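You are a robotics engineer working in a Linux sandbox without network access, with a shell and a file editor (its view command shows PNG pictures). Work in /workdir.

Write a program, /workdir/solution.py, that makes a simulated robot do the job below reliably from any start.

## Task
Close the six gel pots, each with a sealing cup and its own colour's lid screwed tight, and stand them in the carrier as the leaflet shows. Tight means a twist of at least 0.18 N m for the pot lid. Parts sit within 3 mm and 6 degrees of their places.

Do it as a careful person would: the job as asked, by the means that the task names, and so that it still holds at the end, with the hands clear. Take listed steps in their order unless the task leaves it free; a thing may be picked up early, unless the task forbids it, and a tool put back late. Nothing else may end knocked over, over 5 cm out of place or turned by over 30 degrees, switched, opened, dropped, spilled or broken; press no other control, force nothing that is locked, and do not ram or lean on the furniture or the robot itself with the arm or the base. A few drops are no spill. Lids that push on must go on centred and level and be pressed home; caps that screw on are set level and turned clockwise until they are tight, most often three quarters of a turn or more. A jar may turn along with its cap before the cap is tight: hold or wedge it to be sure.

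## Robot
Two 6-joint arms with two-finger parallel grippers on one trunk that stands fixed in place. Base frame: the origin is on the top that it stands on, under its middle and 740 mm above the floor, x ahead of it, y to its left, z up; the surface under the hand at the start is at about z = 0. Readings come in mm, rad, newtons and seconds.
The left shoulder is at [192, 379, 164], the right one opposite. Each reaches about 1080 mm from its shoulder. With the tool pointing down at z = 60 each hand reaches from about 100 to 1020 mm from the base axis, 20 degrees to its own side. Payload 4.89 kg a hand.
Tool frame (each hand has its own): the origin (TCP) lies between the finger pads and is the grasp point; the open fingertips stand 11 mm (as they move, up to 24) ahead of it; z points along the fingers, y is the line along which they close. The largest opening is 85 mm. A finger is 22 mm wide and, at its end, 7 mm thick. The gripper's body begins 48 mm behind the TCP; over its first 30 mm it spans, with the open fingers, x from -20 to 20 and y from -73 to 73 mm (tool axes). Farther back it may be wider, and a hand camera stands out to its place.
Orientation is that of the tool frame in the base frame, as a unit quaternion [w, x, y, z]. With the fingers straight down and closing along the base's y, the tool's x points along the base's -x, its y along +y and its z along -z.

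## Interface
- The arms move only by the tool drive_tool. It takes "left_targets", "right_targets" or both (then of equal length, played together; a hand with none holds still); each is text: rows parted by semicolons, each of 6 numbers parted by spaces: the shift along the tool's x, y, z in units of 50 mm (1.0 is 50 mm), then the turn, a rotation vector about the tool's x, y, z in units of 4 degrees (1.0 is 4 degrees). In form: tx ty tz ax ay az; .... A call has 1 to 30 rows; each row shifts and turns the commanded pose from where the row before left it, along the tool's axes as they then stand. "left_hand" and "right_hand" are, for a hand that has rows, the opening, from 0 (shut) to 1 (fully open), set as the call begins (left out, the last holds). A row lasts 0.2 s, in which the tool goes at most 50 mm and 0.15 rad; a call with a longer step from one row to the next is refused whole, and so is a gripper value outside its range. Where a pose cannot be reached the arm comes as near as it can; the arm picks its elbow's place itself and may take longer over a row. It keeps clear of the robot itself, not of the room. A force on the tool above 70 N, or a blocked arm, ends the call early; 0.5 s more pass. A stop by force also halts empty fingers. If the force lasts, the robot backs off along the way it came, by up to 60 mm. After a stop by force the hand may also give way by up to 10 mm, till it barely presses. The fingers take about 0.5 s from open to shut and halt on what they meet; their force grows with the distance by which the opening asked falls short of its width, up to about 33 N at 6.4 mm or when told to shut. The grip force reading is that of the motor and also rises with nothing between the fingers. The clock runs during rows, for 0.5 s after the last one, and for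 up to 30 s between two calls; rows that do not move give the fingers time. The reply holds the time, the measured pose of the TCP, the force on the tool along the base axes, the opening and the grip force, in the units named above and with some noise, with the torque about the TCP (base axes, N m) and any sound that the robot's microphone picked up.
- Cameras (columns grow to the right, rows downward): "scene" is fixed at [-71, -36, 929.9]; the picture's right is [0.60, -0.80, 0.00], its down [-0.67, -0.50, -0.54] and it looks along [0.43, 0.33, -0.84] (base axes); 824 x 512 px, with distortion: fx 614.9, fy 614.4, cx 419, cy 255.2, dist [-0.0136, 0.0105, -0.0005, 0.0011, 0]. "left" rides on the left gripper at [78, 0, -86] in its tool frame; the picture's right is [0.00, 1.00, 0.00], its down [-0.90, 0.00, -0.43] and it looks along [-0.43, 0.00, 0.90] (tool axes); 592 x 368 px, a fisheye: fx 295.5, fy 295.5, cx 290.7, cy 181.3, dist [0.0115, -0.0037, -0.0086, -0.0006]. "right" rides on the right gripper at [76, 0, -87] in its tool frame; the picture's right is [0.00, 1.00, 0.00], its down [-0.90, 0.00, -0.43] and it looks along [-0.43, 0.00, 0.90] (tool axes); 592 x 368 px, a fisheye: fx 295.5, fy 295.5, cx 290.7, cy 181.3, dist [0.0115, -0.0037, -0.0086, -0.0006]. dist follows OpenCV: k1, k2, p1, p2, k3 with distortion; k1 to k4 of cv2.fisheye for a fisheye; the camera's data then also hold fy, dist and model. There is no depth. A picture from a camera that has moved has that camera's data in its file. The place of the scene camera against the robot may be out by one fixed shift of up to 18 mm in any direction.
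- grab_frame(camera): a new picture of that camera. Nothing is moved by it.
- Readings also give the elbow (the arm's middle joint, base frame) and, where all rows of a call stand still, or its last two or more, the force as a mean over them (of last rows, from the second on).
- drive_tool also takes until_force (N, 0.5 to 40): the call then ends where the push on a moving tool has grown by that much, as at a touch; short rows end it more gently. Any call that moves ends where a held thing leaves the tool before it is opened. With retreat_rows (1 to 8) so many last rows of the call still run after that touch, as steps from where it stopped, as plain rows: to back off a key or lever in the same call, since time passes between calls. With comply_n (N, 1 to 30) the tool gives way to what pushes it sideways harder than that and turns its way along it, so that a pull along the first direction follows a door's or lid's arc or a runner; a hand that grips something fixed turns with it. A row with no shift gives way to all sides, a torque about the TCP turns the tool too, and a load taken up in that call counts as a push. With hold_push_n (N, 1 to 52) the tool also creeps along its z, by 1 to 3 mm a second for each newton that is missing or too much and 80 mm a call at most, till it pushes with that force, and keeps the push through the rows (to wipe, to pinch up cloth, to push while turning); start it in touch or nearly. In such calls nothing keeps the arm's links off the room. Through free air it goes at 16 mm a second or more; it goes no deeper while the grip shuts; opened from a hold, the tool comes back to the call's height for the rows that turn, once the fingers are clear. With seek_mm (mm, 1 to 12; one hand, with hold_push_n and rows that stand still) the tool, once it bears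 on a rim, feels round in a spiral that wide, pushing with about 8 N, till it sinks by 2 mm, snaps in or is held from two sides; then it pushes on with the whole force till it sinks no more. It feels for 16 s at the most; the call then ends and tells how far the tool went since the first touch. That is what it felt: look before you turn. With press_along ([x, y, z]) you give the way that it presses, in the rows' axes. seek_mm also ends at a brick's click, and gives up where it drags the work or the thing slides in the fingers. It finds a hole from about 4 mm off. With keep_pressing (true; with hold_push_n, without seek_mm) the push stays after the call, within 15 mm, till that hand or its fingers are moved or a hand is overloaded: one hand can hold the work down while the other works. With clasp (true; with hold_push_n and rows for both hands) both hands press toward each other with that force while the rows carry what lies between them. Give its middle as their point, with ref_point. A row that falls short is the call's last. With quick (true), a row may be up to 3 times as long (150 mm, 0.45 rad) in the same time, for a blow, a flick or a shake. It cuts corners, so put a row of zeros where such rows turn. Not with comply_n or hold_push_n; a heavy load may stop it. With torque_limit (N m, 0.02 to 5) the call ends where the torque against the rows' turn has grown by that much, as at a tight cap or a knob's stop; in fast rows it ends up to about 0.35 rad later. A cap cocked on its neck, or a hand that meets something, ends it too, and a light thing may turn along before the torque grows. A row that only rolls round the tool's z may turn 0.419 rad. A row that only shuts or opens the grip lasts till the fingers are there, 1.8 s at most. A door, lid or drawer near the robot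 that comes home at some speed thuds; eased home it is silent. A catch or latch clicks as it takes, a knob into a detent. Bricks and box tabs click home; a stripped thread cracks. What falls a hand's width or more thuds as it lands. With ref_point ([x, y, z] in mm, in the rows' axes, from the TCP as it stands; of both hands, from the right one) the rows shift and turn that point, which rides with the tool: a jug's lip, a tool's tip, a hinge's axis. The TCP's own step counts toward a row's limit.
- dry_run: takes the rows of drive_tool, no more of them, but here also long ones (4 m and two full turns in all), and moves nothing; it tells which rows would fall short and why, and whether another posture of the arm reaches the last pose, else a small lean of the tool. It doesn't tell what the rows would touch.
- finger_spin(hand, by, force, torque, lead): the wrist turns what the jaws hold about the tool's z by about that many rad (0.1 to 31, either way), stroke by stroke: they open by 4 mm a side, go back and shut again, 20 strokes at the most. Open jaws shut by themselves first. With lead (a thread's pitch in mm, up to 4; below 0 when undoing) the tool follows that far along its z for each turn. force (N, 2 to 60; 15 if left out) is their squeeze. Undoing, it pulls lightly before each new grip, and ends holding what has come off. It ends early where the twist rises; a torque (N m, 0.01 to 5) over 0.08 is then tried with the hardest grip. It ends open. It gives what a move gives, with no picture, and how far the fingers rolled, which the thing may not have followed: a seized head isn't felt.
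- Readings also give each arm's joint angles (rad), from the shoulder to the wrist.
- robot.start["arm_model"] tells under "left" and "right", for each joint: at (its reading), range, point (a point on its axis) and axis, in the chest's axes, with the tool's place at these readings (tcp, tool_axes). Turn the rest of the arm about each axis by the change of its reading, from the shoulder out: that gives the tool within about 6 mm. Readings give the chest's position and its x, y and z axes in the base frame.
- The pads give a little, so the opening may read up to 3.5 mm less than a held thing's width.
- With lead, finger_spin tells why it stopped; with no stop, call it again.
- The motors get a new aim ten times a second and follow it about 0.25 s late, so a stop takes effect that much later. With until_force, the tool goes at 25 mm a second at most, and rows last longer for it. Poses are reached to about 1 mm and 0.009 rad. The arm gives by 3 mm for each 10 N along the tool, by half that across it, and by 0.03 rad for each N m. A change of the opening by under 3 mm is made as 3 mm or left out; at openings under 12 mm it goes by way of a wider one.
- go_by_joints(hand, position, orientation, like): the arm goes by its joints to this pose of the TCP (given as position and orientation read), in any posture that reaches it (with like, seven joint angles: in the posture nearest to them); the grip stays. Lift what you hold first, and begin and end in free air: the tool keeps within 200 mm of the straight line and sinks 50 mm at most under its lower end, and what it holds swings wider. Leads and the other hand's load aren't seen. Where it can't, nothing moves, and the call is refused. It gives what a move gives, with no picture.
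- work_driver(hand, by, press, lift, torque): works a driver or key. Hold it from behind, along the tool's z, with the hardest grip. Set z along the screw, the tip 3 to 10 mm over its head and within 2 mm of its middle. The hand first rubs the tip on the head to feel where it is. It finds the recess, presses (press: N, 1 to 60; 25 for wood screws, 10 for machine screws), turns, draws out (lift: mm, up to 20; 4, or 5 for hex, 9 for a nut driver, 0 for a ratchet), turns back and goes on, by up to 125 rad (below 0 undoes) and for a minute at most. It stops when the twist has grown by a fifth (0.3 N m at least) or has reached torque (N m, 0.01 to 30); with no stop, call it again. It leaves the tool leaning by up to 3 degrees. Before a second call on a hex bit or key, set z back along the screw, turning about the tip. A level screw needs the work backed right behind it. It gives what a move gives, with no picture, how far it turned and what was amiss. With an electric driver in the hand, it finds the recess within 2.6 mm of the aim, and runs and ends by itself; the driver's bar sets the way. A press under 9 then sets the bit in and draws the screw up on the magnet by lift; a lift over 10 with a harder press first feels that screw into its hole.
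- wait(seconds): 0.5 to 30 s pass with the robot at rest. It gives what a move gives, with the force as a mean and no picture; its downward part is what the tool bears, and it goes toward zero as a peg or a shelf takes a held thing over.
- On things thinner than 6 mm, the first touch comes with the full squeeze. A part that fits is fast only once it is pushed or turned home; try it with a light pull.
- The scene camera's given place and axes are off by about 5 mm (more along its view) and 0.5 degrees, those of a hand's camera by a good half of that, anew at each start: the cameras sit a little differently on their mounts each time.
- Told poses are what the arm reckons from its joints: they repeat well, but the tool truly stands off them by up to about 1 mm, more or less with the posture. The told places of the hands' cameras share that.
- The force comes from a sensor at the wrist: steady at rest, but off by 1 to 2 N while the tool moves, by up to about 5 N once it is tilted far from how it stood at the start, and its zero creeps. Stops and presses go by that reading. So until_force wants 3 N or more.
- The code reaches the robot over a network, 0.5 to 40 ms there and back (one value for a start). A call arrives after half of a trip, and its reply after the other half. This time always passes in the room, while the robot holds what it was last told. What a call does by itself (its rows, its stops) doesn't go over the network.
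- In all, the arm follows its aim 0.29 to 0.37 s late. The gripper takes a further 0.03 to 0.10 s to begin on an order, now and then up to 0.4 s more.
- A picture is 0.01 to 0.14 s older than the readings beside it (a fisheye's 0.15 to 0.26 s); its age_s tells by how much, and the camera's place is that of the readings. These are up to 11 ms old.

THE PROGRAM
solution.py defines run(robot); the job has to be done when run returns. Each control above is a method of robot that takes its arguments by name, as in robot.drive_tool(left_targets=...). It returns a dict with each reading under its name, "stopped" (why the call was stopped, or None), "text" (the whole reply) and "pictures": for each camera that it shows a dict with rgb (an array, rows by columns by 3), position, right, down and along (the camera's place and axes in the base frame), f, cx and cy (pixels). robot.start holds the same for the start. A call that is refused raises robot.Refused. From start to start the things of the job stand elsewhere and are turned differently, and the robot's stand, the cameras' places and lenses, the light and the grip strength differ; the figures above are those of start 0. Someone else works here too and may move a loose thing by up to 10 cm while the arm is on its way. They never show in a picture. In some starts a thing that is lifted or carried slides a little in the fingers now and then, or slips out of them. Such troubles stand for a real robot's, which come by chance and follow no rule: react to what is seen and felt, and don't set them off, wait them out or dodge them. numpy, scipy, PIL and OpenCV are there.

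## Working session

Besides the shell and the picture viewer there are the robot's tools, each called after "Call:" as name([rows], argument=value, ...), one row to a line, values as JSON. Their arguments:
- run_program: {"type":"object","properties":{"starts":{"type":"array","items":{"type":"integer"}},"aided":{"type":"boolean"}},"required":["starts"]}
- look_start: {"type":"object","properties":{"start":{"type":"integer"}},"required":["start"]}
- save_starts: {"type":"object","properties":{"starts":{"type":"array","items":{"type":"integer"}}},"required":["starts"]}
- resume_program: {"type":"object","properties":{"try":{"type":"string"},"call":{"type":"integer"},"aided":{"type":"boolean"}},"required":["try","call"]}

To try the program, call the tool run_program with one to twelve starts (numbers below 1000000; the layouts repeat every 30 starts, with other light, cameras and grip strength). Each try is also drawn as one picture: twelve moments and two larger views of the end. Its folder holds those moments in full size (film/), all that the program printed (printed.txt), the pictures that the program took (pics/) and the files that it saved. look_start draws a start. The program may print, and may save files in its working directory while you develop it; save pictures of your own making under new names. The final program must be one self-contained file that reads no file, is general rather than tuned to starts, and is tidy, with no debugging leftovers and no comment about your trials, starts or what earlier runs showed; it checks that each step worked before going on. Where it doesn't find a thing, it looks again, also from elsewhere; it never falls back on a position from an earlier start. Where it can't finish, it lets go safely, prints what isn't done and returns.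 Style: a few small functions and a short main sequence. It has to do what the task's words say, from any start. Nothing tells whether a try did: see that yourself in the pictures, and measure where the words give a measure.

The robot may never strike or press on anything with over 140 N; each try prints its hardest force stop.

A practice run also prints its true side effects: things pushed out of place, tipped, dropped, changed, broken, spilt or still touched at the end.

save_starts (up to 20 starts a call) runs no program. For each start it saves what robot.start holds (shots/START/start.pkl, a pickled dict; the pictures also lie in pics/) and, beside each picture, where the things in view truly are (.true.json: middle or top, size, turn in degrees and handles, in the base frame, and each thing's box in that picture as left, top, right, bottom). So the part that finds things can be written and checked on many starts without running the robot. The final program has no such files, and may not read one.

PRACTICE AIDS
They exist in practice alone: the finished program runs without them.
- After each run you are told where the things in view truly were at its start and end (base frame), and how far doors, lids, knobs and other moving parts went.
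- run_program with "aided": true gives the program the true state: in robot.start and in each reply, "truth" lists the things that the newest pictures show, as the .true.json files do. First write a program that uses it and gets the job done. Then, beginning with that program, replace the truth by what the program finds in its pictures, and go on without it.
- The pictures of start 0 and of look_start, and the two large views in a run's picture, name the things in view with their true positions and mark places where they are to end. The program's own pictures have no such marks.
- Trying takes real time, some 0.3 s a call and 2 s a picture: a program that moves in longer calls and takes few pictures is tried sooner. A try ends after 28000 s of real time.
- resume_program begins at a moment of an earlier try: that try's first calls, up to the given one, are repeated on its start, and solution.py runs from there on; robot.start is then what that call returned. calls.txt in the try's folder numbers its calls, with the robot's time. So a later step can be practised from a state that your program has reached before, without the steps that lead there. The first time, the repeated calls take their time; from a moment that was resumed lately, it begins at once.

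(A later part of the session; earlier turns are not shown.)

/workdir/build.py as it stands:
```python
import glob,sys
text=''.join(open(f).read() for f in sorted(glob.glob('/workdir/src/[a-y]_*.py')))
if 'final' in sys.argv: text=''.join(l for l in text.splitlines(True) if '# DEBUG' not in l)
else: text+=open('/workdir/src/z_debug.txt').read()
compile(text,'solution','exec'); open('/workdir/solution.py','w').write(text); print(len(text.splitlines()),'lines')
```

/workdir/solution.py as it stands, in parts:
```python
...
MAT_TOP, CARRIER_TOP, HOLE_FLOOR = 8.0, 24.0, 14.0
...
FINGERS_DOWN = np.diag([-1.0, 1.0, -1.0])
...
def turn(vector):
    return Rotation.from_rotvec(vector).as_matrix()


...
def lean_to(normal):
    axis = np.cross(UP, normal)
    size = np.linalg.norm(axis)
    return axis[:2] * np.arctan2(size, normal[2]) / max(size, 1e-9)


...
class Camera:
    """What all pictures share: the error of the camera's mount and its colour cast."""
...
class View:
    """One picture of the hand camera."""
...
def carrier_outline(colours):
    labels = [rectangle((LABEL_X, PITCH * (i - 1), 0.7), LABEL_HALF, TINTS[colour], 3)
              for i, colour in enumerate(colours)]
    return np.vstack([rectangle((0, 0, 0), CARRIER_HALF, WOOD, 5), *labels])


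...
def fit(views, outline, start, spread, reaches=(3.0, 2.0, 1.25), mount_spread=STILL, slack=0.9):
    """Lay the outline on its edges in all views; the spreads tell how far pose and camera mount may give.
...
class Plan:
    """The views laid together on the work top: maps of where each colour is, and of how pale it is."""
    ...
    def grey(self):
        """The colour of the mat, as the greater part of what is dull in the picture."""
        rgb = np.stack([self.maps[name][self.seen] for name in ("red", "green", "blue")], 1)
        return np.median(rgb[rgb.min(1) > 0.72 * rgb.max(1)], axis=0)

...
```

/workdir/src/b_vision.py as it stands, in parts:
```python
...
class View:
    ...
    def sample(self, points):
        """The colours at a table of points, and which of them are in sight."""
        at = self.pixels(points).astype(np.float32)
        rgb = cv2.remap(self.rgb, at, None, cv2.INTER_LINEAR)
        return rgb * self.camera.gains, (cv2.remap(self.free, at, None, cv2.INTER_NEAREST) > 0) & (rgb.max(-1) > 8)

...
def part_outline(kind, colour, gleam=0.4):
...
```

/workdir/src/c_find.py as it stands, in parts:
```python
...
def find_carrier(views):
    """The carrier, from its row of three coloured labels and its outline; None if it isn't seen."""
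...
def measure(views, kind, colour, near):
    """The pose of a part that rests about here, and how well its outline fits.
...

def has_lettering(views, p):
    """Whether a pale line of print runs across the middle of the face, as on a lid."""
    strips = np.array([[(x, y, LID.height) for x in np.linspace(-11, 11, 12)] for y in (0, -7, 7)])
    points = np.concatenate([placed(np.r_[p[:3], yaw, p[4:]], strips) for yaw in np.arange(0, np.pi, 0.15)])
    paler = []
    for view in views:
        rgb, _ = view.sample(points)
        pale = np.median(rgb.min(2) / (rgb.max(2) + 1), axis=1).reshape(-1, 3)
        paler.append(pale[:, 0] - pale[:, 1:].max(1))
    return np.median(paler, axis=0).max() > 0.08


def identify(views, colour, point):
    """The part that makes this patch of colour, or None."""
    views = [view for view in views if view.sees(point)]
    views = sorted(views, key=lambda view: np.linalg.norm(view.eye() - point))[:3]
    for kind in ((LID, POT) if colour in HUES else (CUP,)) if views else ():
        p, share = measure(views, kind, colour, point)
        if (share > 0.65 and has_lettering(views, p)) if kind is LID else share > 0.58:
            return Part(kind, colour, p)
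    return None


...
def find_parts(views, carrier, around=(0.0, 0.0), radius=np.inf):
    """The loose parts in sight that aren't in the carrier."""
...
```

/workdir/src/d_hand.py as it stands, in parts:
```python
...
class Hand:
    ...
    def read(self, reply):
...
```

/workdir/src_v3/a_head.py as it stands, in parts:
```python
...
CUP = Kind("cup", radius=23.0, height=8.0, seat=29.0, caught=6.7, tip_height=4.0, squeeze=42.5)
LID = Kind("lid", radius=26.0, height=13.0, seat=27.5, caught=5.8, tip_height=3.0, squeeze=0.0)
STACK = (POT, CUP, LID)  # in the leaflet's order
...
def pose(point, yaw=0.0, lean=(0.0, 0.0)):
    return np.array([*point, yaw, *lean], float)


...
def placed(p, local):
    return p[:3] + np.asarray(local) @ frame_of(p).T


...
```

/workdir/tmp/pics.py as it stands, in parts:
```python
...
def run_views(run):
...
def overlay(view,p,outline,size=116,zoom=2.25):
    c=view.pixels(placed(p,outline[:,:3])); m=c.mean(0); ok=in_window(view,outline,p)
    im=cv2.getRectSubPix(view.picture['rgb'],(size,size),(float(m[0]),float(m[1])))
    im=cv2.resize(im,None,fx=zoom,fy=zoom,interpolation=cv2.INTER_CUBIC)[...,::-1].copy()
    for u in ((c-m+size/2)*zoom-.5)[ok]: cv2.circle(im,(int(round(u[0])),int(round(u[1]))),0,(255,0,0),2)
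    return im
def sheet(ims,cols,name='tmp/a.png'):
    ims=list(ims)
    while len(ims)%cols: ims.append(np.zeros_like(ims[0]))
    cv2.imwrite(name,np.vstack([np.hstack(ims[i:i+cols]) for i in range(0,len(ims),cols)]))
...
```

```bash
cd /workdir && python - <<'EOF'
def sub(p,a,b):
    s=open(p).read(); assert s.count(a)==1,(p,a,s.count(a)); open(p,'w').write(s.replace(a,b))
s=open('src/c_find.py').read()
old=s[s.index('def has_lettering'):s.index('def identify')]
sub('src/c_find.py',old,'''def lettering(views, p):
    """How clearly a pale line of print runs across the middle of the face, as on a lid."""
    strips = np.array([[(x, y, LID.height) for x in np.linspace(-11, 11, 12)] for y in (-7, -3, -1.5, 0, 1.5, 3, 7)])
    points = np.concatenate([placed(np.r_[p[:3], yaw, p[4:]], strips) for yaw in np.arange(0, np.pi, 0.15)])
    paler = []
    for view in views:
        rgb, _ = view.sample(points)
        pale = np.median(rgb.min(2) / (rgb.max(2) + 1), axis=1).reshape(-1, len(strips))
        paler.append(pale[:, 1:-1].max(1) - pale[:, [0, -1]].max(1))
    return np.median(paler, axis=0).max()


''')
sub('src/c_find.py','if (share > 0.65 and has_lettering(views, p)) if kind is LID else share > 0.58:','if share > 0.58 and (kind is not LID or share + 3 * lettering(views, p) > 1.1):')
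EOF
python build.py final; cat > tmp/same2.py <<'EOF'
import sys
sys.path.insert(0,'/workdir/tmp')
from pics import *
for d in sorted(glob.glob('runs/02[34]_*'))[int(sys.argv[1])::2]:
    cam,V=run_views(d[5:]); keys=[k for k in sorted(V) if k>0]; views=[V[k] for k in keys[:6]]
    car=find_carrier(views); P=find_parts(views,car)
    print(d,[sum(p.kind is k for p in P) for k in STACK],[(str(p),p.pose[:2].round()) for p in P if p.pose[0]>610])
EOF
(OMP_NUM_THREADS=1 python tmp/same2.py 0 & OMP_NUM_THREADS=1 python tmp/same2.py 1; wait)
```

```text
976 lines
runs/023_start11 [6, 6, 6] []
runs/023_start15 [6, 6, 6] []
runs/023_start19 [6, 6, 6] []
runs/023_start23 [6, 6, 6] []
runs/023_start29 [6, 6, 6] []
runs/023_start46 [6, 6, 6] []
runs/024_start120 [6, 6, 6] []
runs/024_start122 [6, 6, 6] []
runs/024_start129 [6, 6, 6] []
runs/024_start133 [6, 6, 6] []
runs/024_start136 [6, 6, 6] []
runs/024_start144 [6, 6, 6] []
runs/023_start12 [6, 6, 6] []
runs/023_start17 [6, 6, 6] []
runs/023_start20 [6, 6, 6] []
runs/023_start27 [6, 6, 6] []
runs/023_start35 [6, 6, 6] []
runs/023_start6 [6, 6, 6] []
runs/024_start121 [6, 6, 6] []
runs/024_start125 [6, 7, 6] [('white cup', array([ 670., -292.]))]
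runs/024_start130 [6, 6, 6] []
runs/024_start134 [6, 6, 6] []
runs/024_start141 [6, 6, 6] []
runs/024_start146 [6, 5, 6] []
```

Call:
run_program(starts=[213,214,216,217,218,221,222,225,227,228,229,230], aided=false)

```text
start 213: the program ran to its end; ended at 1102 s after 698 calls; force stops 0; side effects: none; picture: runs/025_start213/film.png
truly, at the start (base frame, mm): peach gel pot middle [490.0, 475.0, 26.0], turned 70.0 degrees; sealing cup middle [242.0, 445.0, 12.0], turned 0.0 degrees; peach gel pot middle [375.0, 550.0, 26.0], turned -90.0 degrees; sealing cup middle [221.0, 77.0, 12.0], turned -55.0 degrees; lime gel pot middle [391.0, 727.0, 18.0], turned 10.0 degrees; sealing cup middle [269.0, 668.0, 10.0], turned -35.0 degrees; lime gel pot middle [375.0, 480.0, 26.0], turned -115.0 degrees; sealing cup middle [230.0, 159.0, 12.0], turned 83.0 degrees; plum gel pot middle [450.0, 550.0, 26.0], turned -90.0 degrees; sealing cup middle [231.0, 565.0, 12.0], turned -73.0 degrees; plum gel pot middle [375.0, 620.0, 26.0], turned -65.0 degrees; sealing cup middle [238.0, -7.0, 12.0], turned -96.0 degrees; pot lid middle [450.0, 50.0, 15.0], turned -90.0 degrees; pot lid middle [375.0, -20.0, 15.0], turned -90.0 degrees; pot lid middle [455.0, 131.0, 15.0], turned 76.0 degrees; pot lid middle [375.0, 50.0, 15.0], turned -90.0 degrees
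truly, at the end (base frame, mm): peach gel pot middle [415.0, 379.0, 32.0], turned 67.0 degrees; peach gel pot middle [337.0, 379.0, 32.0], turned -47.0 degrees; lime gel pot middle [338.0, 301.0, 32.0], turned 11.0 degrees; lime gel pot middle [414.0, 300.0, 32.0], turned -67.0 degrees; plum gel pot middle [415.0, 222.0, 32.0], turned -90.0 degrees; plum gel pot middle [337.0, 222.0, 32.0], turned -66.0 degrees; pot lid middle [415.0, 379.0, 48.0], turned 174.0 degrees; pot lid middle [337.0, 379.0, 48.0], turned 175.0 degrees; pot lid middle [414.0, 300.0, 48.0], turned 14.0 degrees; pot lid middle [338.0, 301.0, 48.0], turned -137.0 degrees; pot lid middle [337.0, 222.0, 48.0], turned -115.0 degrees; pot lid middle [415.0, 222.0, 48.0], turned -140.0 degrees; pot carrier middle [369.0, 300.0, 16.0], turned -90.0 degrees; body gel board middle [360.0, 300.0, 4.0], turned -90.0 degrees; leaflet middle [639.0, 292.0, 133.0], turned -90.0 degrees

start 214: the program ran to its end; ended at 1125 s after 707 calls; force stops 0; side effects: none; picture: runs/025_start214/film.png
truly, at the start (base frame, mm): peach gel pot middle [599.0, 538.0, 18.0], turned -36.0 degrees; sealing cup middle [298.0, 465.0, 12.0], turned -90.0 degrees; peach gel pot middle [375.0, 550.0, 26.0], turned -90.0 degrees; sealing cup middle [205.0, 136.0, 12.0], turned -17.0 degrees; lime gel pot middle [443.0, 752.0, 18.0], turned 99.0 degrees; sealing cup middle [280.0, 612.0, 12.0], turned 3.0 degrees; lime gel pot middle [375.0, 480.0, 26.0], turned -115.0 degrees; sealing cup middle [285.0, 123.0, 12.0], turned -157.0 degrees; plum gel pot middle [459.0, 558.0, 26.0], turned 50.0 degrees; sealing cup middle [212.0, 574.0, 12.0], turned -5.0 degrees; plum gel pot middle [375.0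, 620.0, 26.0], turned -65.0 degrees; sealing cup middle [211.0, 37.0, 12.0], turned 18.0 degrees; pot lid middle [451.0, 31.0, 15.0], turned 2.0 degrees; pot lid middle [292.0, -79.0, 11.0], turned 121.0 degrees; pot lid middle [450.0, 120.0, 15.0], turned -90.0 degrees; pot lid middle [375.0, 50.0, 15.0], turned -90.0 degrees
truly, at the end (base frame, mm): peach gel pot middle [338.0, 380.0, 32.0], turned -37.0 degrees; peach gel pot middle [416.0, 380.0, 32.0], turned -45.0 degrees; lime gel pot middle [338.0, 302.0, 32.0], turned 106.0 degrees; lime gel pot middle [416.0, 301.0, 32.0], turned -73.0 degrees; plum gel pot middle [415.0, 223.0, 32.0], turned 46.0 degrees; plum gel pot middle [337.0, 223.0, 32.0], turned -59.0 degrees; pot lid middle [416.0, 380.0, 48.0], turned -89.0 degrees; pot lid middle [338.0, 380.0, 48.0], turned 25.0 degrees; pot lid middle [416.0, 301.0, 48.0], turned 173.0 degrees; pot lid middle [338.0, 302.0, 48.0], turned -179.0 degrees; pot lid middle [337.0, 223.0, 48.0], turned 177.0 degrees; pot lid middle [415.0, 223.0, 48.0], turned -142.0 degrees; pot carrier middle [369.0, 301.0, 16.0], turned -90.0 degrees; body gel board middle [360.0, 300.0, 4.0], turned -90.0 degrees; leaflet middle [643.0, 259.0, 133.0], turned -92.0 degrees

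start 216: the program ran to its end; ended at 1079 s after 698 calls; force stops 0; side effects: none; picture: runs/025_start216/film.png
truly, at the start (base frame, mm): peach gel pot middle [450.0, 480.0, 26.0], turned -115.0 degrees; sealing cup middle [286.0, 665.0, 11.0], turned -44.0 degrees; peach gel pot middle [375.0, 550.0, 26.0], turned -90.0 degrees; sealing cup middle [270.0, -43.0, 12.0], turned 66.0 degrees; lime gel pot middle [450.0, 620.0, 26.0], turned -65.0 degrees; sealing cup middle [298.0, 531.0, 12.0], turned -90.0 degrees; lime gel pot middle [375.0, 480.0, 26.0], turned -115.0 degrees; sealing cup middle [265.0, 67.0, 12.0], turned 92.0 degrees; plum gel pot middle [557.0, 645.0, 18.0], turned 110.0 degrees; sealing cup middle [216.0, 538.0, 12.0], turned 74.0 degrees; plum gel pot middle [375.0, 620.0, 26.0], turned -65.0 degrees; sealing cup middle [204.0, 161.0, 12.0], turned 141.0 degrees; pot lid middle [450.0, 50.0, 15.0], turned -90.0 degrees; pot lid middle [375.0, -20.0, 15.0], turned -90.0 degrees; pot lid middle [450.0, 120.0, 15.0], turned -90.0 degrees; pot lid middle [375.0, 50.0, 15.0], turned -90.0 degrees
truly, at the end (base frame, mm): peach gel pot middle [417.0, 378.0, 32.0], turned -117.0 degrees; peach gel pot middle [339.0, 378.0, 32.0], turned -47.0 degrees; lime gel pot middle [339.0, 300.0, 32.0], turned -64.0 degrees; lime gel pot middle [416.0, 300.0, 32.0], turned -72.0 degrees; plum gel pot middle [339.0, 222.0, 32.0], turned 114.0 degrees; plum gel pot middle [417.0, 222.0, 32.0], turned -63.0 degrees; pot lid middle [417.0, 378.0, 48.0], turned 173.0 degrees; pot lid middle [339.0, 378.0, 48.0], turned 174.0 degrees; pot lid middle [416.0, 300.0, 48.0], turned -140.0 degrees; pot lid middle [339.0, 300.0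, 48.0], turned -140.0 degrees; pot lid middle [339.0, 222.0, 48.0], turned -75.0 degrees; pot lid middle [417.0, 222.0, 48.0], turned -139.0 degrees; pot carrier middle [370.0, 299.0, 16.0], turned -90.0 degrees; body gel board middle [360.0, 300.0, 4.0], turned -90.0 degrees; leaflet middle [636.0, 297.0, 133.0], turned -91.0 degrees

start 217: the program ran to its end; ended at 1085 s after 682 calls; force stops 0; side effects: none; picture: runs/025_start217/film.png
truly, at the start (base frame, mm): peach gel pot middle [450.0, 480.0, 26.0], turned -115.0 degrees; sealing cup middle [298.0, 465.0, 12.0], turned -90.0 degrees; peach gel pot middle [375.0, 550.0, 26.0], turned -90.0 degrees; sealing cup middle [211.0, -46.0, 12.0], turned -124.0 degrees; lime gel pot middle [531.0, 700.0, 18.0], turned 145.0 degrees; sealing cup middle [203.0, 488.0, 12.0], turned -124.0 degrees; lime gel pot middle [375.0, 480.0, 26.0], turned -115.0 degrees; sealing cup middle [298.0, 69.0, 12.0], turned -90.0 degrees; plum gel pot middle [476.0, 602.0, 26.0], turned -15.0 degrees; sealing cup middle [279.0, 568.0, 12.0], turned 56.0 degrees; plum gel pot middle [375.0, 620.0, 26.0], turned -65.0 degrees; sealing cup middle [221.0, 101.0, 12.0], turned -61.0 degrees; pot lid middle [450.0, 50.0, 15.0], turned -90.0 degrees; pot lid middle [383.0, -50.0, 15.0], turned 89.0 degrees; pot lid middle [450.0, 120.0, 15.0], turned -90.0 degrees; pot lid middle [375.0, 50.0, 15.0], turned -90.0 degrees
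truly, at the end (base frame, mm): peach gel pot middle [417.0, 377.0, 32.0], turned -117.0 degrees; peach gel pot middle [339.0, 379.0, 32.0], turned -46.0 degrees; lime gel pot middle [340.0, 301.0, 32.0], turned 142.0 degrees; lime gel pot middle [417.0, 300.0, 32.0], turned -64.0 degrees; plum gel pot middle [417.0, 221.0, 32.0], turned -11.0 degrees; plum gel pot middle [339.0, 222.0, 32.0], turned -70.0 degrees; pot lid middle [417.0, 377.0, 48.0], turned 174.0 degrees; pot lid middle [339.0, 379.0, 48.0], turned -6.0 degrees; pot lid middle [417.0, 300.0, 48.0], turned -136.0 degrees; pot lid middle [340.0, 301.0, 48.0], turned 175.0 degrees; pot lid middle [339.0, 222.0, 48.0], turned 172.0 degrees; pot lid middle [417.0, 221.0, 48.0], turned -136.0 degrees; pot carrier middle [371.0, 300.0, 16.0], turned -90.0 degrees; body gel board middle [360.0, 300.0, 4.0], turned -90.0 degrees; leaflet middle [635.0, 300.0, 133.0], turned -90.0 degrees

start 218: the program ran to its end; ended at 1140 s after 717 calls; force stops 0; side effects: none; picture: runs/025_start218/film.png
truly, at the start (base frame, mm): peach gel pot middle [532.0, 574.0, 24.0], turned -20.0 degrees; sealing cup middle [207.0, 573.0, 12.0], turned -155.0 degrees; peach gel pot middle [375.0, 550.0, 26.0], turned -90.0 degrees; sealing cup middle [212.0, 39.0, 12.0], turned 73.0 degrees; lime gel pot middle [437.0, 749.0, 18.0], turned 144.0 degrees; sealing cup middle [249.0, 652.0, 12.0], turned -136.0 degrees; lime gel pot middle [375.0, 480.0, 26.0], turned -115.0 degrees; sealing cup middle [205.0, 108.0, 12.0], turned -79.0 degrees; plum gel pot middle [470.0, 486.0, 26.0], turned 90.0 degrees; sealing cup middle [206.0, 456.0, 12.0], turned -85.0 degrees; plum gel pot middle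 [375.0, 620.0, 26.0], turned -65.0 degrees; sealing cup middle [298.0, 3.0, 12.0], turned -90.0 degrees; pot lid middle [472.0, 51.0, 15.0], turned 79.0 degrees; pot lid middle [268.0, -77.0, 11.0], turned 85.0 degrees; pot lid middle [450.0, 120.0, 15.0], turned -90.0 degrees; pot lid middle [375.0, 50.0, 15.0], turned -90.0 degrees
truly, at the end (base frame, mm): peach gel pot middle [340.0, 378.0, 32.0], turned -19.0 degrees; peach gel pot middle [418.0, 377.0, 32.0], turned -47.0 degrees; lime gel pot middle [340.0, 299.0, 32.0], turned 154.0 degrees; lime gel pot middle [418.0, 299.0, 32.0], turned -60.0 degrees; plum gel pot middle [416.0, 220.0, 32.0], turned 88.0 degrees; plum gel pot middle [339.0, 221.0, 32.0], turned -58.0 degrees; pot lid middle [418.0, 377.0, 48.0], turned -17.0 degrees; pot lid middle [340.0, 378.0, 48.0], turned -7.0 degrees; pot lid middle [418.0, 299.0, 48.0], turned -153.0 degrees; pot lid middle [340.0, 299.0, 48.0], turned -178.0 degrees; pot lid middle [339.0, 221.0, 48.0], turned -161.0 degrees; pot lid middle [416.0, 220.0, 48.0], turned -140.0 degrees; pot carrier middle [371.0, 299.0, 16.0], turned -90.0 degrees; body gel board middle [360.0, 300.0, 4.0], turned -90.0 degrees; leaflet middle [643.0, 309.0, 133.0], turned -91.0 degrees

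start 221: the program ran to its end; ended at 1127 s after 727 calls; force stops 0; side effects: none; picture: runs/025_start221/film.png
truly, at the start (base frame, mm): peach gel pot middle [490.0, 508.0, 26.0], turned 135.0 degrees; sealing cup middle [298.0, 465.0, 12.0], turned -90.0 degrees; peach gel pot middle [375.0, 550.0, 26.0], turned -90.0 degrees; sealing cup middle [298.0, 135.0, 12.0], turned -90.0 degrees; lime gel pot middle [536.0, 593.0, 23.0], turned 3.0 degrees; sealing cup middle [231.0, 472.0, 12.0], turned 30.0 degrees; lime gel pot middle [375.0, 480.0, 26.0], turned -115.0 degrees; sealing cup middle [202.0, 109.0, 12.0], turned 77.0 degrees; plum gel pot middle [464.0, 648.0, 26.0], turned -94.0 degrees; sealing cup middle [224.0, 578.0, 12.0], turned 84.0 degrees; plum gel pot middle [375.0, 620.0, 26.0], turned -65.0 degrees; sealing cup middle [277.0, 27.0, 12.0], turned 151.0 degrees; pot lid middle [484.0, 51.0, 15.0], turned -101.0 degrees; pot lid middle [375.0, -20.0, 15.0], turned -90.0 degrees; pot lid middle [450.0, 120.0, 15.0], turned -90.0 degrees; pot lid middle [292.0, -76.0, 12.0], turned 116.0 degrees
truly, at the end (base frame, mm): peach gel pot middle [419.0, 377.0, 32.0], turned 136.0 degrees; peach gel pot middle [342.0, 379.0, 32.0], turned -42.0 degrees; lime gel pot middle [339.0, 300.0, 32.0], turned 2.0 degrees; lime gel pot middle [418.0, 299.0, 32.0], turned -72.0 degrees; plum gel pot middle [337.0, 222.0, 32.0], turned -101.0 degrees; plum gel pot middle [416.0, 222.0, 32.0], turned -64.0 degrees; pot lid middle [419.0, 377.0, 48.0], turned 166.0 degrees; pot lid middle [342.0, 379.0, 48.0], turned 178.0 degrees; pot lid middle [418.0, 299.0, 48.0], turned -178.0 degrees; pot lid middle [339.0, 300.0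, 48.0], turned 19.0 degrees; pot lid middle [337.0, 222.0, 48.0], turned 170.0 degrees; pot lid middle [416.0, 222.0, 48.0], turned 176.0 degrees; pot carrier middle [371.0, 300.0, 16.0], turned -91.0 degrees; body gel board middle [361.0, 300.0, 4.0], turned -90.0 degrees; leaflet middle [635.0, 300.0, 133.0], turned -90.0 degrees

start 222: the program ran to its end; ended at 1102 s after 699 calls; force stops 0; side effects: none; picture: runs/025_start222/film.png
truly, at the start (base frame, mm): peach gel pot middle [492.0, 531.0, 26.0], turned 169.0 degrees; sealing cup middle [256.0, 525.0, 12.0], turned 38.0 degrees; peach gel pot middle [375.0, 550.0, 26.0], turned -90.0 degrees; sealing cup middle [222.0, 141.0, 12.0], turned -88.0 degrees; lime gel pot middle [568.0, 624.0, 18.0], turned -62.0 degrees; sealing cup middle [229.0, 613.0, 12.0], turned 15.0 degrees; lime gel pot middle [375.0, 480.0, 26.0], turned -115.0 degrees; sealing cup middle [305.0, 115.0, 12.0], turned -11.0 degrees; plum gel pot middle [462.0, 658.0, 26.0], turned -113.0 degrees; sealing cup middle [298.0, 597.0, 12.0], turned -90.0 degrees; plum gel pot middle [375.0, 620.0, 26.0], turned -65.0 degrees; sealing cup middle [208.0, 35.0, 12.0], turned -85.0 degrees; pot lid middle [450.0, 50.0, 15.0], turned -90.0 degrees; pot lid middle [294.0, -83.0, 11.0], turned -34.0 degrees; pot lid middle [485.0, 128.0, 15.0], turned 51.0 degrees; pot lid middle [375.0, 50.0, 15.0], turned -90.0 degrees
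truly, at the end (base frame, mm): peach gel pot middle [337.0, 380.0, 32.0], turned 166.0 degrees; peach gel pot middle [415.0, 380.0, 32.0], turned -47.0 degrees; lime gel pot middle [337.0, 303.0, 32.0], turned -60.0 degrees; lime gel pot middle [414.0, 301.0, 32.0], turned -69.0 degrees; plum gel pot middle [335.0, 223.0, 32.0], turned -115.0 degrees; plum gel pot middle [414.0, 223.0, 32.0], turned -67.0 degrees; pot lid middle [415.0, 380.0, 48.0], turned 173.0 degrees; pot lid middle [337.0, 380.0, 48.0], turned -131.0 degrees; pot lid middle [414.0, 301.0, 48.0], turned -42.0 degrees; pot lid middle [337.0, 303.0, 48.0], turned 177.0 degrees; pot lid middle [335.0, 223.0, 48.0], turned -68.0 degrees; pot lid middle [414.0, 223.0, 48.0], turned 172.0 degrees; pot carrier middle [368.0, 301.0, 16.0], turned -90.0 degrees; body gel board middle [360.0, 300.0, 4.0], turned -90.0 degrees; leaflet middle [643.0, 331.0, 133.0], turned -90.0 degrees

start 225: the program ran to its end; ended at 1197 s after 739 calls; force stops 0; side effects: none; picture: runs/025_start225/film.png
truly, at the start (base frame, mm): peach gel pot middle [450.0, 480.0, 26.0], turned -115.0 degrees; sealing cup middle [298.0, 465.0, 12.0], turned -90.0 degrees; peach gel pot middle [375.0, 550.0, 26.0], turned -90.0 degrees; sealing cup middle [229.0, 5.0, 12.0], turned 31.0 degrees; lime gel pot middle [462.0, 653.0, 26.0], turned 108.0 degrees; sealing cup middle [300.0, 581.0, 12.0], turned -105.0 degrees; lime gel pot middle [375.0, 480.0, 26.0], turned -115.0 degrees; sealing cup middle [198.0, 143.0, 11.0], turned 99.0 degrees; plum gel pot middle [492.0, 565.0, 26.0], turned -71.0 degrees; sealing cup middle [218.0, 534.0, 12.0], turned -76.0 degrees; plum gel pot middle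 [375.0, 620.0, 26.0], turned -65.0 degrees; sealing cup middle [298.0, 3.0, 12.0], turned -90.0 degrees; pot lid middle [501.0, 24.0, 15.0], turned -63.0 degrees; pot lid middle [375.0, -20.0, 15.0], turned -90.0 degrees; pot lid middle [450.0, 120.0, 15.0], turned -90.0 degrees; pot lid middle [302.0, -82.0, 11.0], turned 67.0 degrees
truly, at the end (base frame, mm): peach gel pot middle [417.0, 380.0, 32.0], turned -106.0 degrees; peach gel pot middle [339.0, 380.0, 32.0], turned -47.0 degrees; lime gel pot middle [339.0, 302.0, 32.0], turned 112.0 degrees; lime gel pot middle [417.0, 301.0, 32.0], turned -74.0 degrees; plum gel pot middle [414.0, 223.0, 32.0], turned -75.0 degrees; plum gel pot middle [337.0, 223.0, 32.0], turned -59.0 degrees; pot lid middle [417.0, 380.0, 48.0], turned -150.0 degrees; pot lid middle [339.0, 380.0, 48.0], turned 174.0 degrees; pot lid middle [417.0, 301.0, 48.0], turned 172.0 degrees; pot lid middle [339.0, 302.0, 48.0], turned -23.0 degrees; pot lid middle [337.0, 223.0, 48.0], turned -162.0 degrees; pot lid middle [414.0, 223.0, 48.0], turned 159.0 degrees; pot carrier middle [370.0, 302.0, 16.0], turned -90.0 degrees; body gel board middle [360.0, 300.0, 4.0], turned -90.0 degrees; leaflet middle [647.0, 353.0, 133.0], turned -90.0 degrees

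start 227: the program ran to its end; ended at 849 s after 598 calls; force stops 0; side effects: none; picture: runs/025_start227/film.png
truly, at the start (base frame, mm): peach gel pot middle [481.0, 500.0, 26.0], turned -131.0 degrees; sealing cup middle [229.0, 622.0, 12.0], turned 84.0 degrees; peach gel pot middle [375.0, 550.0, 26.0], turned -90.0 degrees; sealing cup middle [261.0, 133.0, 12.0], turned -79.0 degrees; lime gel pot middle [584.0, 662.0, 18.0], turned -21.0 degrees; sealing cup middle [241.0, 469.0, 12.0], turned 81.0 degrees; lime gel pot middle [375.0, 480.0, 26.0], turned -115.0 degrees; sealing cup middle [295.0, 39.0, 12.0], turned -86.0 degrees; plum gel pot middle [488.0, 585.0, 26.0], turned 150.0 degrees; sealing cup middle [298.0, 597.0, 12.0], turned -90.0 degrees; plum gel pot middle [375.0, 620.0, 26.0], turned -65.0 degrees; sealing cup middle [301.0, -73.0, 9.0], turned 35.0 degrees; pot lid middle [450.0, 50.0, 15.0], turned -90.0 degrees; pot lid middle [375.0, -20.0, 15.0], turned -90.0 degrees; pot lid middle [450.0, 120.0, 15.0], turned -90.0 degrees; pot lid middle [375.0, 50.0, 15.0], turned -90.0 degrees
truly, at the end (base frame, mm): peach gel pot middle [415.0, 379.0, 32.0], turned -132.0 degrees; sealing cup middle [416.0, 380.0, 47.0], turned 83.0 degrees; peach gel pot middle [338.0, 378.0, 32.0], turned -45.0 degrees; sealing cup middle [415.0, 301.0, 47.0], turned -78.0 degrees; lime gel pot middle [338.0, 300.0, 32.0], turned -21.0 degrees; sealing cup middle [337.0, 221.0, 47.0], turned 80.0 degrees; lime gel pot middle [415.0, 301.0, 32.0], turned -69.0 degrees; sealing cup middle [338.0, 300.0, 47.0], turned -85.0 degrees; plum gel pot middle [415.0, 222.0, 32.0], turned 150.0 degrees; sealing cup middle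 [415.0, 222.0, 47.0], turned -90.0 degrees; plum gel pot middle [337.0, 221.0, 32.0], turned -65.0 degrees; sealing cup middle [444.0, 151.0, 21.0], turned 24.0 degrees; pot lid middle [450.0, 50.0, 15.0], turned -90.0 degrees; pot lid middle [375.0, -20.0, 15.0], turned -90.0 degrees; pot lid middle [450.0, 120.0, 15.0], turned -90.0 degrees; pot lid middle [375.0, 50.0, 15.0], turned -90.0 degrees
Stopped: no white cup is to be seen
Not done: the lime place of the far row lacks its lid
Not done: the lime place of the near row lacks its lid
Not done: the plum place of the far row lacks its lid
Not done: the plum place of the near row lacks its lid
Not done: the peach place of the far row lacks its lid
Not done: the peach place of the near row lacks its cup, lid

start 228: the program ran to its end; ended at 1168 s after 724 calls; force stops 0; side effects: none; picture: runs/025_start228/film.png
truly, at the start (base frame, mm): peach gel pot middle [459.0, 537.0, 26.0], turned -116.0 degrees; sealing cup middle [298.0, 465.0, 12.0], turned -90.0 degrees; peach gel pot middle [375.0, 550.0, 26.0], turned -90.0 degrees; sealing cup middle [274.0, 52.0, 12.0], turned 133.0 degrees; lime gel pot middle [538.0, 712.0, 18.0], turned -2.0 degrees; sealing cup middle [212.0, 559.0, 12.0], turned 105.0 degrees; lime gel pot middle [375.0, 480.0, 26.0], turned -115.0 degrees; sealing cup middle [275.0, -62.0, 12.0], turned -79.0 degrees; plum gel pot middle [598.0, 586.0, 18.0], turned -169.0 degrees; sealing cup middle [231.0, 487.0, 12.0], turned 120.0 degrees; plum gel pot middle [375.0, 620.0, 26.0], turned -65.0 degrees; sealing cup middle [212.0, 182.0, 12.0], turned 114.0 degrees; pot lid middle [450.0, 50.0, 15.0], turned -90.0 degrees; pot lid middle [375.0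, -20.0, 15.0], turned -90.0 degrees; pot lid middle [450.0, 120.0, 15.0], turned -90.0 degrees; pot lid middle [375.0, 50.0, 15.0], turned -90.0 degrees
truly, at the end (base frame, mm): peach gel pot middle [338.0, 379.0, 32.0], turned -119.0 degrees; peach gel pot middle [417.0, 378.0, 32.0], turned -48.0 degrees; lime gel pot middle [339.0, 300.0, 32.0], turned 3.0 degrees; lime gel pot middle [415.0, 300.0, 32.0], turned -65.0 degrees; plum gel pot middle [337.0, 222.0, 32.0], turned -172.0 degrees; plum gel pot middle [416.0, 222.0, 32.0], turned -65.0 degrees; pot lid middle [417.0, 378.0, 48.0], turned 174.0 degrees; pot lid middle [338.0, 379.0, 48.0], turned 174.0 degrees; pot lid middle [415.0, 300.0, 48.0], turned -134.0 degrees; pot lid middle [339.0, 300.0, 48.0], turned -135.0 degrees; pot lid middle [337.0, 222.0, 48.0], turned -165.0 degrees; pot lid middle [416.0, 222.0, 48.0], turned -138.0 degrees; pot carrier middle [370.0, 300.0, 16.0], turned -90.0 degrees; body gel board middle [360.0, 300.0, 4.0], turned -90.0 degrees; leaflet middle [648.0, 308.0, 133.0], turned -90.0 degrees

start 229: the program ran to its end; ended at 1149 s after 726 calls; force stops 0; side effects: none; picture: runs/025_start229/film.png
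truly, at the start (base frame, mm): peach gel pot middle [450.0, 480.0, 26.0], turned -115.0 degrees; sealing cup middle [300.0, 646.0, 12.0], turned -164.0 degrees; peach gel pot middle [375.0, 550.0, 26.0], turned -90.0 degrees; sealing cup middle [298.0, 135.0, 12.0], turned -90.0 degrees; lime gel pot middle [486.0, 675.0, 23.0], turned 51.0 degrees; sealing cup middle [211.0, 477.0, 12.0], turned -41.0 degrees; lime gel pot middle [375.0, 480.0, 26.0], turned -115.0 degrees; sealing cup middle [214.0, 124.0, 12.0], turned 163.0 degrees; plum gel pot middle [518.0, 558.0, 26.0], turned 79.0 degrees; sealing cup middle [251.0, 563.0, 12.0], turned -25.0 degrees; plum gel pot middle [375.0, 620.0, 26.0], turned -65.0 degrees; sealing cup middle [301.0, 57.0, 12.0], turned -50.0 degrees; pot lid middle [446.0, 20.0, 15.0], turned 100.0 degrees; pot lid middle [353.0, -58.0, 15.0], turned -143.0 degrees; pot lid middle [487.0, 132.0, 15.0], turned -82.0 degrees; pot lid middle [375.0, 50.0, 15.0], turned -90.0 degrees
truly, at the end (base frame, mm): peach gel pot middle [418.0, 379.0, 32.0], turned -117.0 degrees; peach gel pot middle [338.0, 378.0, 32.0], turned -85.0 degrees; lime gel pot middle [340.0, 300.0, 32.0], turned 52.0 degrees; lime gel pot middle [417.0, 301.0, 32.0], turned -74.0 degrees; plum gel pot middle [418.0, 223.0, 32.0], turned 81.0 degrees; plum gel pot middle [339.0, 222.0, 32.0], turned -65.0 degrees; pot lid middle [418.0, 379.0, 48.0], turned 4.0 degrees; pot lid middle [338.0, 378.0, 48.0], turned 125.0 degrees; pot lid middle [417.0, 301.0, 48.0], turned -179.0 degrees; pot lid middle [340.0, 300.0, 48.0], turned 179.0 degrees; pot lid middle [339.0, 222.0, 48.0], turned -97.0 degrees; pot lid middle [418.0, 223.0, 48.0], turned -136.0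 degrees; pot carrier middle [371.0, 301.0, 16.0], turned -90.0 degrees; body gel board middle [360.0, 300.0, 4.0], turned -90.0 degrees; leaflet middle [635.0, 300.0, 133.0], turned -90.0 degrees

start 230: the program ran to its end; ended at 1087 s after 685 calls; force stops 0; side effects: none; picture: runs/025_start230/film.png
truly, at the start (base frame, mm): peach gel pot middle [450.0, 480.0, 26.0], turned -115.0 degrees; sealing cup middle [291.0, 563.0, 12.0], turned -102.0 degrees; peach gel pot middle [375.0, 550.0, 26.0], turned -90.0 degrees; sealing cup middle [210.0, 56.0, 12.0], turned -96.0 degrees; lime gel pot middle [567.0, 636.0, 18.0], turned 56.0 degrees; sealing cup middle [284.0, 650.0, 12.0], turned 141.0 degrees; lime gel pot middle [375.0, 480.0, 26.0], turned -115.0 degrees; sealing cup middle [231.0, 123.0, 12.0], turned -101.0 degrees; plum gel pot middle [450.0, 550.0, 26.0], turned -90.0 degrees; sealing cup middle [211.0, 486.0, 12.0], turned -45.0 degrees; plum gel pot middle [375.0, 620.0, 26.0], turned -65.0 degrees; sealing cup middle [244.0, -72.0, 9.0], turned -11.0 degrees; pot lid middle [450.0, 50.0, 15.0], turned -90.0 degrees; pot lid middle [375.0, -20.0, 15.0], turned -90.0 degrees; pot lid middle [450.0, 120.0, 15.0], turned -90.0 degrees; pot lid middle [375.0, 50.0, 15.0], turned -90.0 degrees
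truly, at the end (base frame, mm): peach gel pot middle [415.0, 378.0, 32.0], turned -66.0 degrees; peach gel pot middle [338.0, 379.0, 32.0], turned -43.0 degrees; lime gel pot middle [336.0, 301.0, 32.0], turned 52.0 degrees; lime gel pot middle [413.0, 301.0, 32.0], turned -72.0 degrees; plum gel pot middle [413.0, 222.0, 32.0], turned -80.0 degrees; plum gel pot middle [335.0, 224.0, 32.0], turned -58.0 degrees; pot lid middle [415.0, 378.0, 48.0], turned 179.0 degrees; pot lid middle [338.0, 379.0, 48.0], turned 178.0 degrees; pot lid middle [413.0, 301.0, 48.0], turned -141.0 degrees; pot lid middle [336.0, 301.0, 48.0], turned -143.0 degrees; pot lid middle [335.0, 224.0, 48.0], turned -175.0 degrees; pot lid middle [413.0, 222.0, 48.0], turned -176.0 degrees; pot carrier middle [367.0, 301.0, 16.0], turned -91.0 degrees; body gel board middle [360.0, 300.0, 4.0], turned -90.0 degrees; leaflet middle [634.0, 305.0, 133.0], turned -90.0 degrees
```

```bash
cd /workdir && ls runs/025_start227 && cat > tmp/plain.py <<'EOF'
import sys,glob,json,os
sys.path.insert(0,'/workdir')
from solution import *
np.set_printoptions(precision=2,suppress=True,linewidth=200)
def load(run,calib=True):
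    """views of a run that has no records: poses from the camera's place, calibration redone"""
    j=json.load(open(f'runs/{run}/pics/000_left.json')); A0=np.array([j[n] for n in ('right','down','along')],float)
    fs=sorted((f for f in glob.glob(f'runs/{run}/pics/*_left.json') if 'true' not in f),key=lambda f:int(os.path.basename(f).split('_')[0]))
    j=json.load(open(fs[1])); A0=np.array([j[n] for n in ('right','down','along')],float)
    T0=FINGERS_DOWN; rel=A0@T0; loc=np.array([77.,0,-86.5])
    cam=Camera(); out={}
    for f in fs[1:]:
        j=json.load(open(f)); j['rgb']=cv2.imread(f[:-4]+'png')[...,::-1].copy(); j['position']=np.array(j['position'])
        A=np.array([j[n] for n in ('right','down','along')],float); T=Rotation.from_matrix(np.linalg.inv(A)@rel).as_matrix()
        lean=lean_to(-T[:,2]); up=turn([*lean,0]).T@T@FINGERS_DOWN
        p=pose(j['position']-T@loc,np.arctan2(up[1,0],up[0,0]),lean)
        v=View(cam,j,p,85 if p[2]>120 else 60); v.pose=p; out[int(os.path.basename(f).split('_')[0])]=v
    vs=list(out.values()); grey=Plan(vs[:6],MAT_TOP).grey(); cam.gains=cam.gains*grey.mean()/grey
    car=find_carrier(vs[:6])
    car.pose,share=fit(vs[6:12],carrier_outline(car.colours),car.pose,(20,20,0,.2,0,0),(8,5,3,2,1.25),mount_spread=(4,4,6,.01,.01,.01))
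    return cam,out,car
EOF
python - <<'EOF'
import sys; sys.path.insert(0,'/workdir/tmp')
from plain import *
cam,V,car=load('025_start227')
print(' '.join('%d:%s'%(k,np.round(v.pose[:3]).astype(int).tolist()) for k,v in V.items() if 300<k<420).replace(', ',','))
EOF
sed -n 330,362p runs/025_start227/calls.txt | tr '\n' ';'
```

```text
calls.txt
film
film.png
pics
printed.txt
solution.py
311:[318,532,150] 313:[337,444,150] 316:[342,483,84] 323:[381,224,106] 342:[382,223,105] 344:[381,223,106] 346:[227,692,138] 348:[299,635,138] 351:[231,623,84] 358:[461,380,105] 377:[459,380,106] 379:[459,380,106] 381:[324,-12,151] 383:[243,-50,150] 386:[302,-73,81] 396:[410,226,150] 398:[361,149,150] 401:[447,167,93] 409:[447,244,150] 411:[397,170,150] 415:[257,-32,280] 417:[397,-31,279] 419:[277,208,279]
330 460.9 s drive_tool;331 462.7 s drive_tool;332 463.9 s drive_tool;333 464.7 s drive_tool;334 466.3 s drive_tool;335 466.3 s grab_frame;336 467.8 s drive_tool;337 467.8 s grab_frame;338 471.9 s drive_tool;339 471.9 s grab_frame;340 473.7 s drive_tool;341 473.7 s grab_frame;342 474.3 s dry_run;343 478.1 s drive_tool;344 478.1 s grab_frame;345 481.2 s drive_tool;346 482.6 s drive_tool;347 483.8 s drive_tool;348 485.4 s drive_tool;349 487.8 s drive_tool;350 488.9 s drive_tool;351 490.5 s drive_tool;352 494.3 s drive_tool;353 494.3 s grab_frame;354 496.1 s drive_tool;355 496.1 s grab_frame;356 497.1 s dry_run;357 500.4 s drive_tool;358 500.4 s grab_frame;359 503.3 s drive_tool;360 504.9 s drive_tool;361 505.9 s drive_tool;362 506.9 s drive_tool;
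```

```bash
cd /workdir && python - <<'EOF'
import cv2,numpy as np
fs=[386,396,398,401,409,411]
ims=[cv2.imread(f'runs/025_start227/pics/{f}_left.png') for f in fs]
cv2.imwrite('tmp/a.png',np.vstack([np.hstack(ims[i:i+2]) for i in (0,2,4)]))
EOF
sed -n 370,405p runs/025_start227/calls.txt | tr '\n' ';'
```

```text
370 519.4 s drive_tool;371 519.4 s grab_frame;372 521.5 s drive_tool;373 521.5 s grab_frame;374 524.1 s drive_tool;375 524.1 s grab_frame;376 526.4 s drive_tool;377 526.4 s grab_frame;378 529.6 s drive_tool;379 529.6 s grab_frame;380 531.6 s drive_tool;381 531.7 s grab_frame;382 535.9 s drive_tool;383 537.3 s drive_tool;384 538.9 s drive_tool;385 538.9 s grab_frame;386 541.0 s drive_tool;387 541.0 s grab_frame;388 544.2 s drive_tool;389 544.2 s grab_frame;390 546.4 s drive_tool;391 546.5 s grab_frame;392 549.1 s drive_tool;393 549.1 s grab_frame;394 551.1 s drive_tool;395 551.1 s grab_frame;396 555.2 s drive_tool;397 556.6 s drive_tool;398 558.4 s drive_tool;399 558.4 s grab_frame;400 560.4 s drive_tool;401 560.5 s grab_frame;402 563.3 s drive_tool;403 563.3 s grab_frame;404 565.5 s drive_tool;405 565.5 s grab_frame;
```

View /workdir/tmp/a.png

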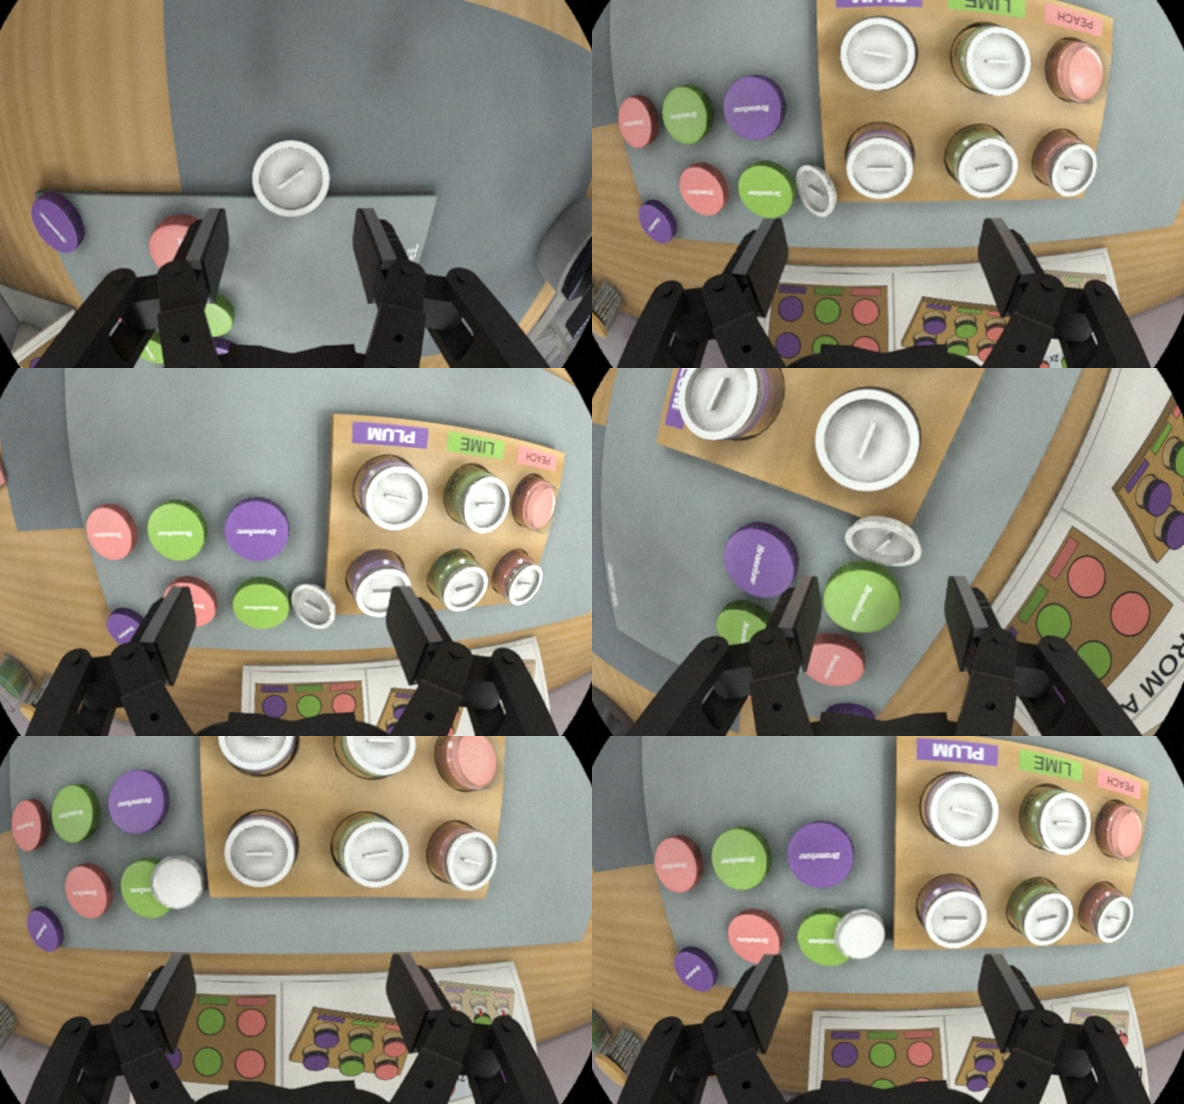

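```bash
cd /workdir && python - <<'EOF'
import sys; sys.path.insert(0,'/workdir/tmp')
from plain import *
from pics import overlay,sheet
cam,V,car=load('025_start227'); print(cam.mount)
vs=[V[396],V[398]]
P=find_parts(vs,car,(440,190),115)
for p in P: print(p,p.pose[:3],np.degrees(p.pose[4:]))
cup=[p for p in P if p.kind is CUP][0]
m,sh=measure(vs+[V[401]],CUP,'white',cup.pose); print(m[:3],np.degrees(m[4:]),sh,'hand',V[401].pose[:3],np.degrees(V[401].pose[3:]))
o=part_outline(CUP,'white')
sheet([overlay(V[k],m,o,90,3) for k in (396,398,401)],3)
EOF
grep -n . runs/025_start227/calls.txt | sed -n 352,376p | cut -d: -f2 | tr '\n' ';'; python -c "
import json;print(json.load(open('/workdir/runs/025_start227/pics/401_left.json')))"
```

```text
[ 0.52  3.64 -2.02  0.    0.   -0.01]
lime lid [450.69 120.42   8.  ] [0. 0.]
plum lid [375.64 120.74   8.  ] [0. 0.]
white cup [446.95 172.09  18.84] [35.56 -0.34]
[447.34 166.17  17.32] [ 9.94 -1.12] 0.36666666666666664 hand [447.34 167.31  93.13] [-67.29  -0.11   0.19]
352 494.3 s drive_tool;353 494.3 s grab_frame;354 496.1 s drive_tool;355 496.1 s grab_frame;356 497.1 s dry_run;357 500.4 s drive_tool;358 500.4 s grab_frame;359 503.3 s drive_tool;360 504.9 s drive_tool;361 505.9 s drive_tool;362 506.9 s drive_tool;363 508.5 s drive_tool;364 511.6 s drive_tool;365 511.6 s grab_frame;366 513.4 s drive_tool;367 513.4 s grab_frame;368 515.2 s drive_tool;369 516.8 s drive_tool;370 519.4 s drive_tool;371 519.4 s grab_frame;372 521.5 s drive_tool;373 521.5 s grab_frame;374 524.1 s drive_tool;375 524.1 s grab_frame;376 526.4 s drive_tool;{'position': [417.9, 238.5, 179.6], 'right': [0.922, 0.3872, -0.0046], 'down': [0.3512, -0.8311, 0.4312], 'along': [0.1632, -0.3991, -0.9023], 'f': 295.5, 'cx': 290.7, 'cy': 181.3, 'fy': 295.5, 'dist': [0.0115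, -0.0037, -0.0086, -0.0006], 'model': 'fisheye', 'age_s': 0.179}
```

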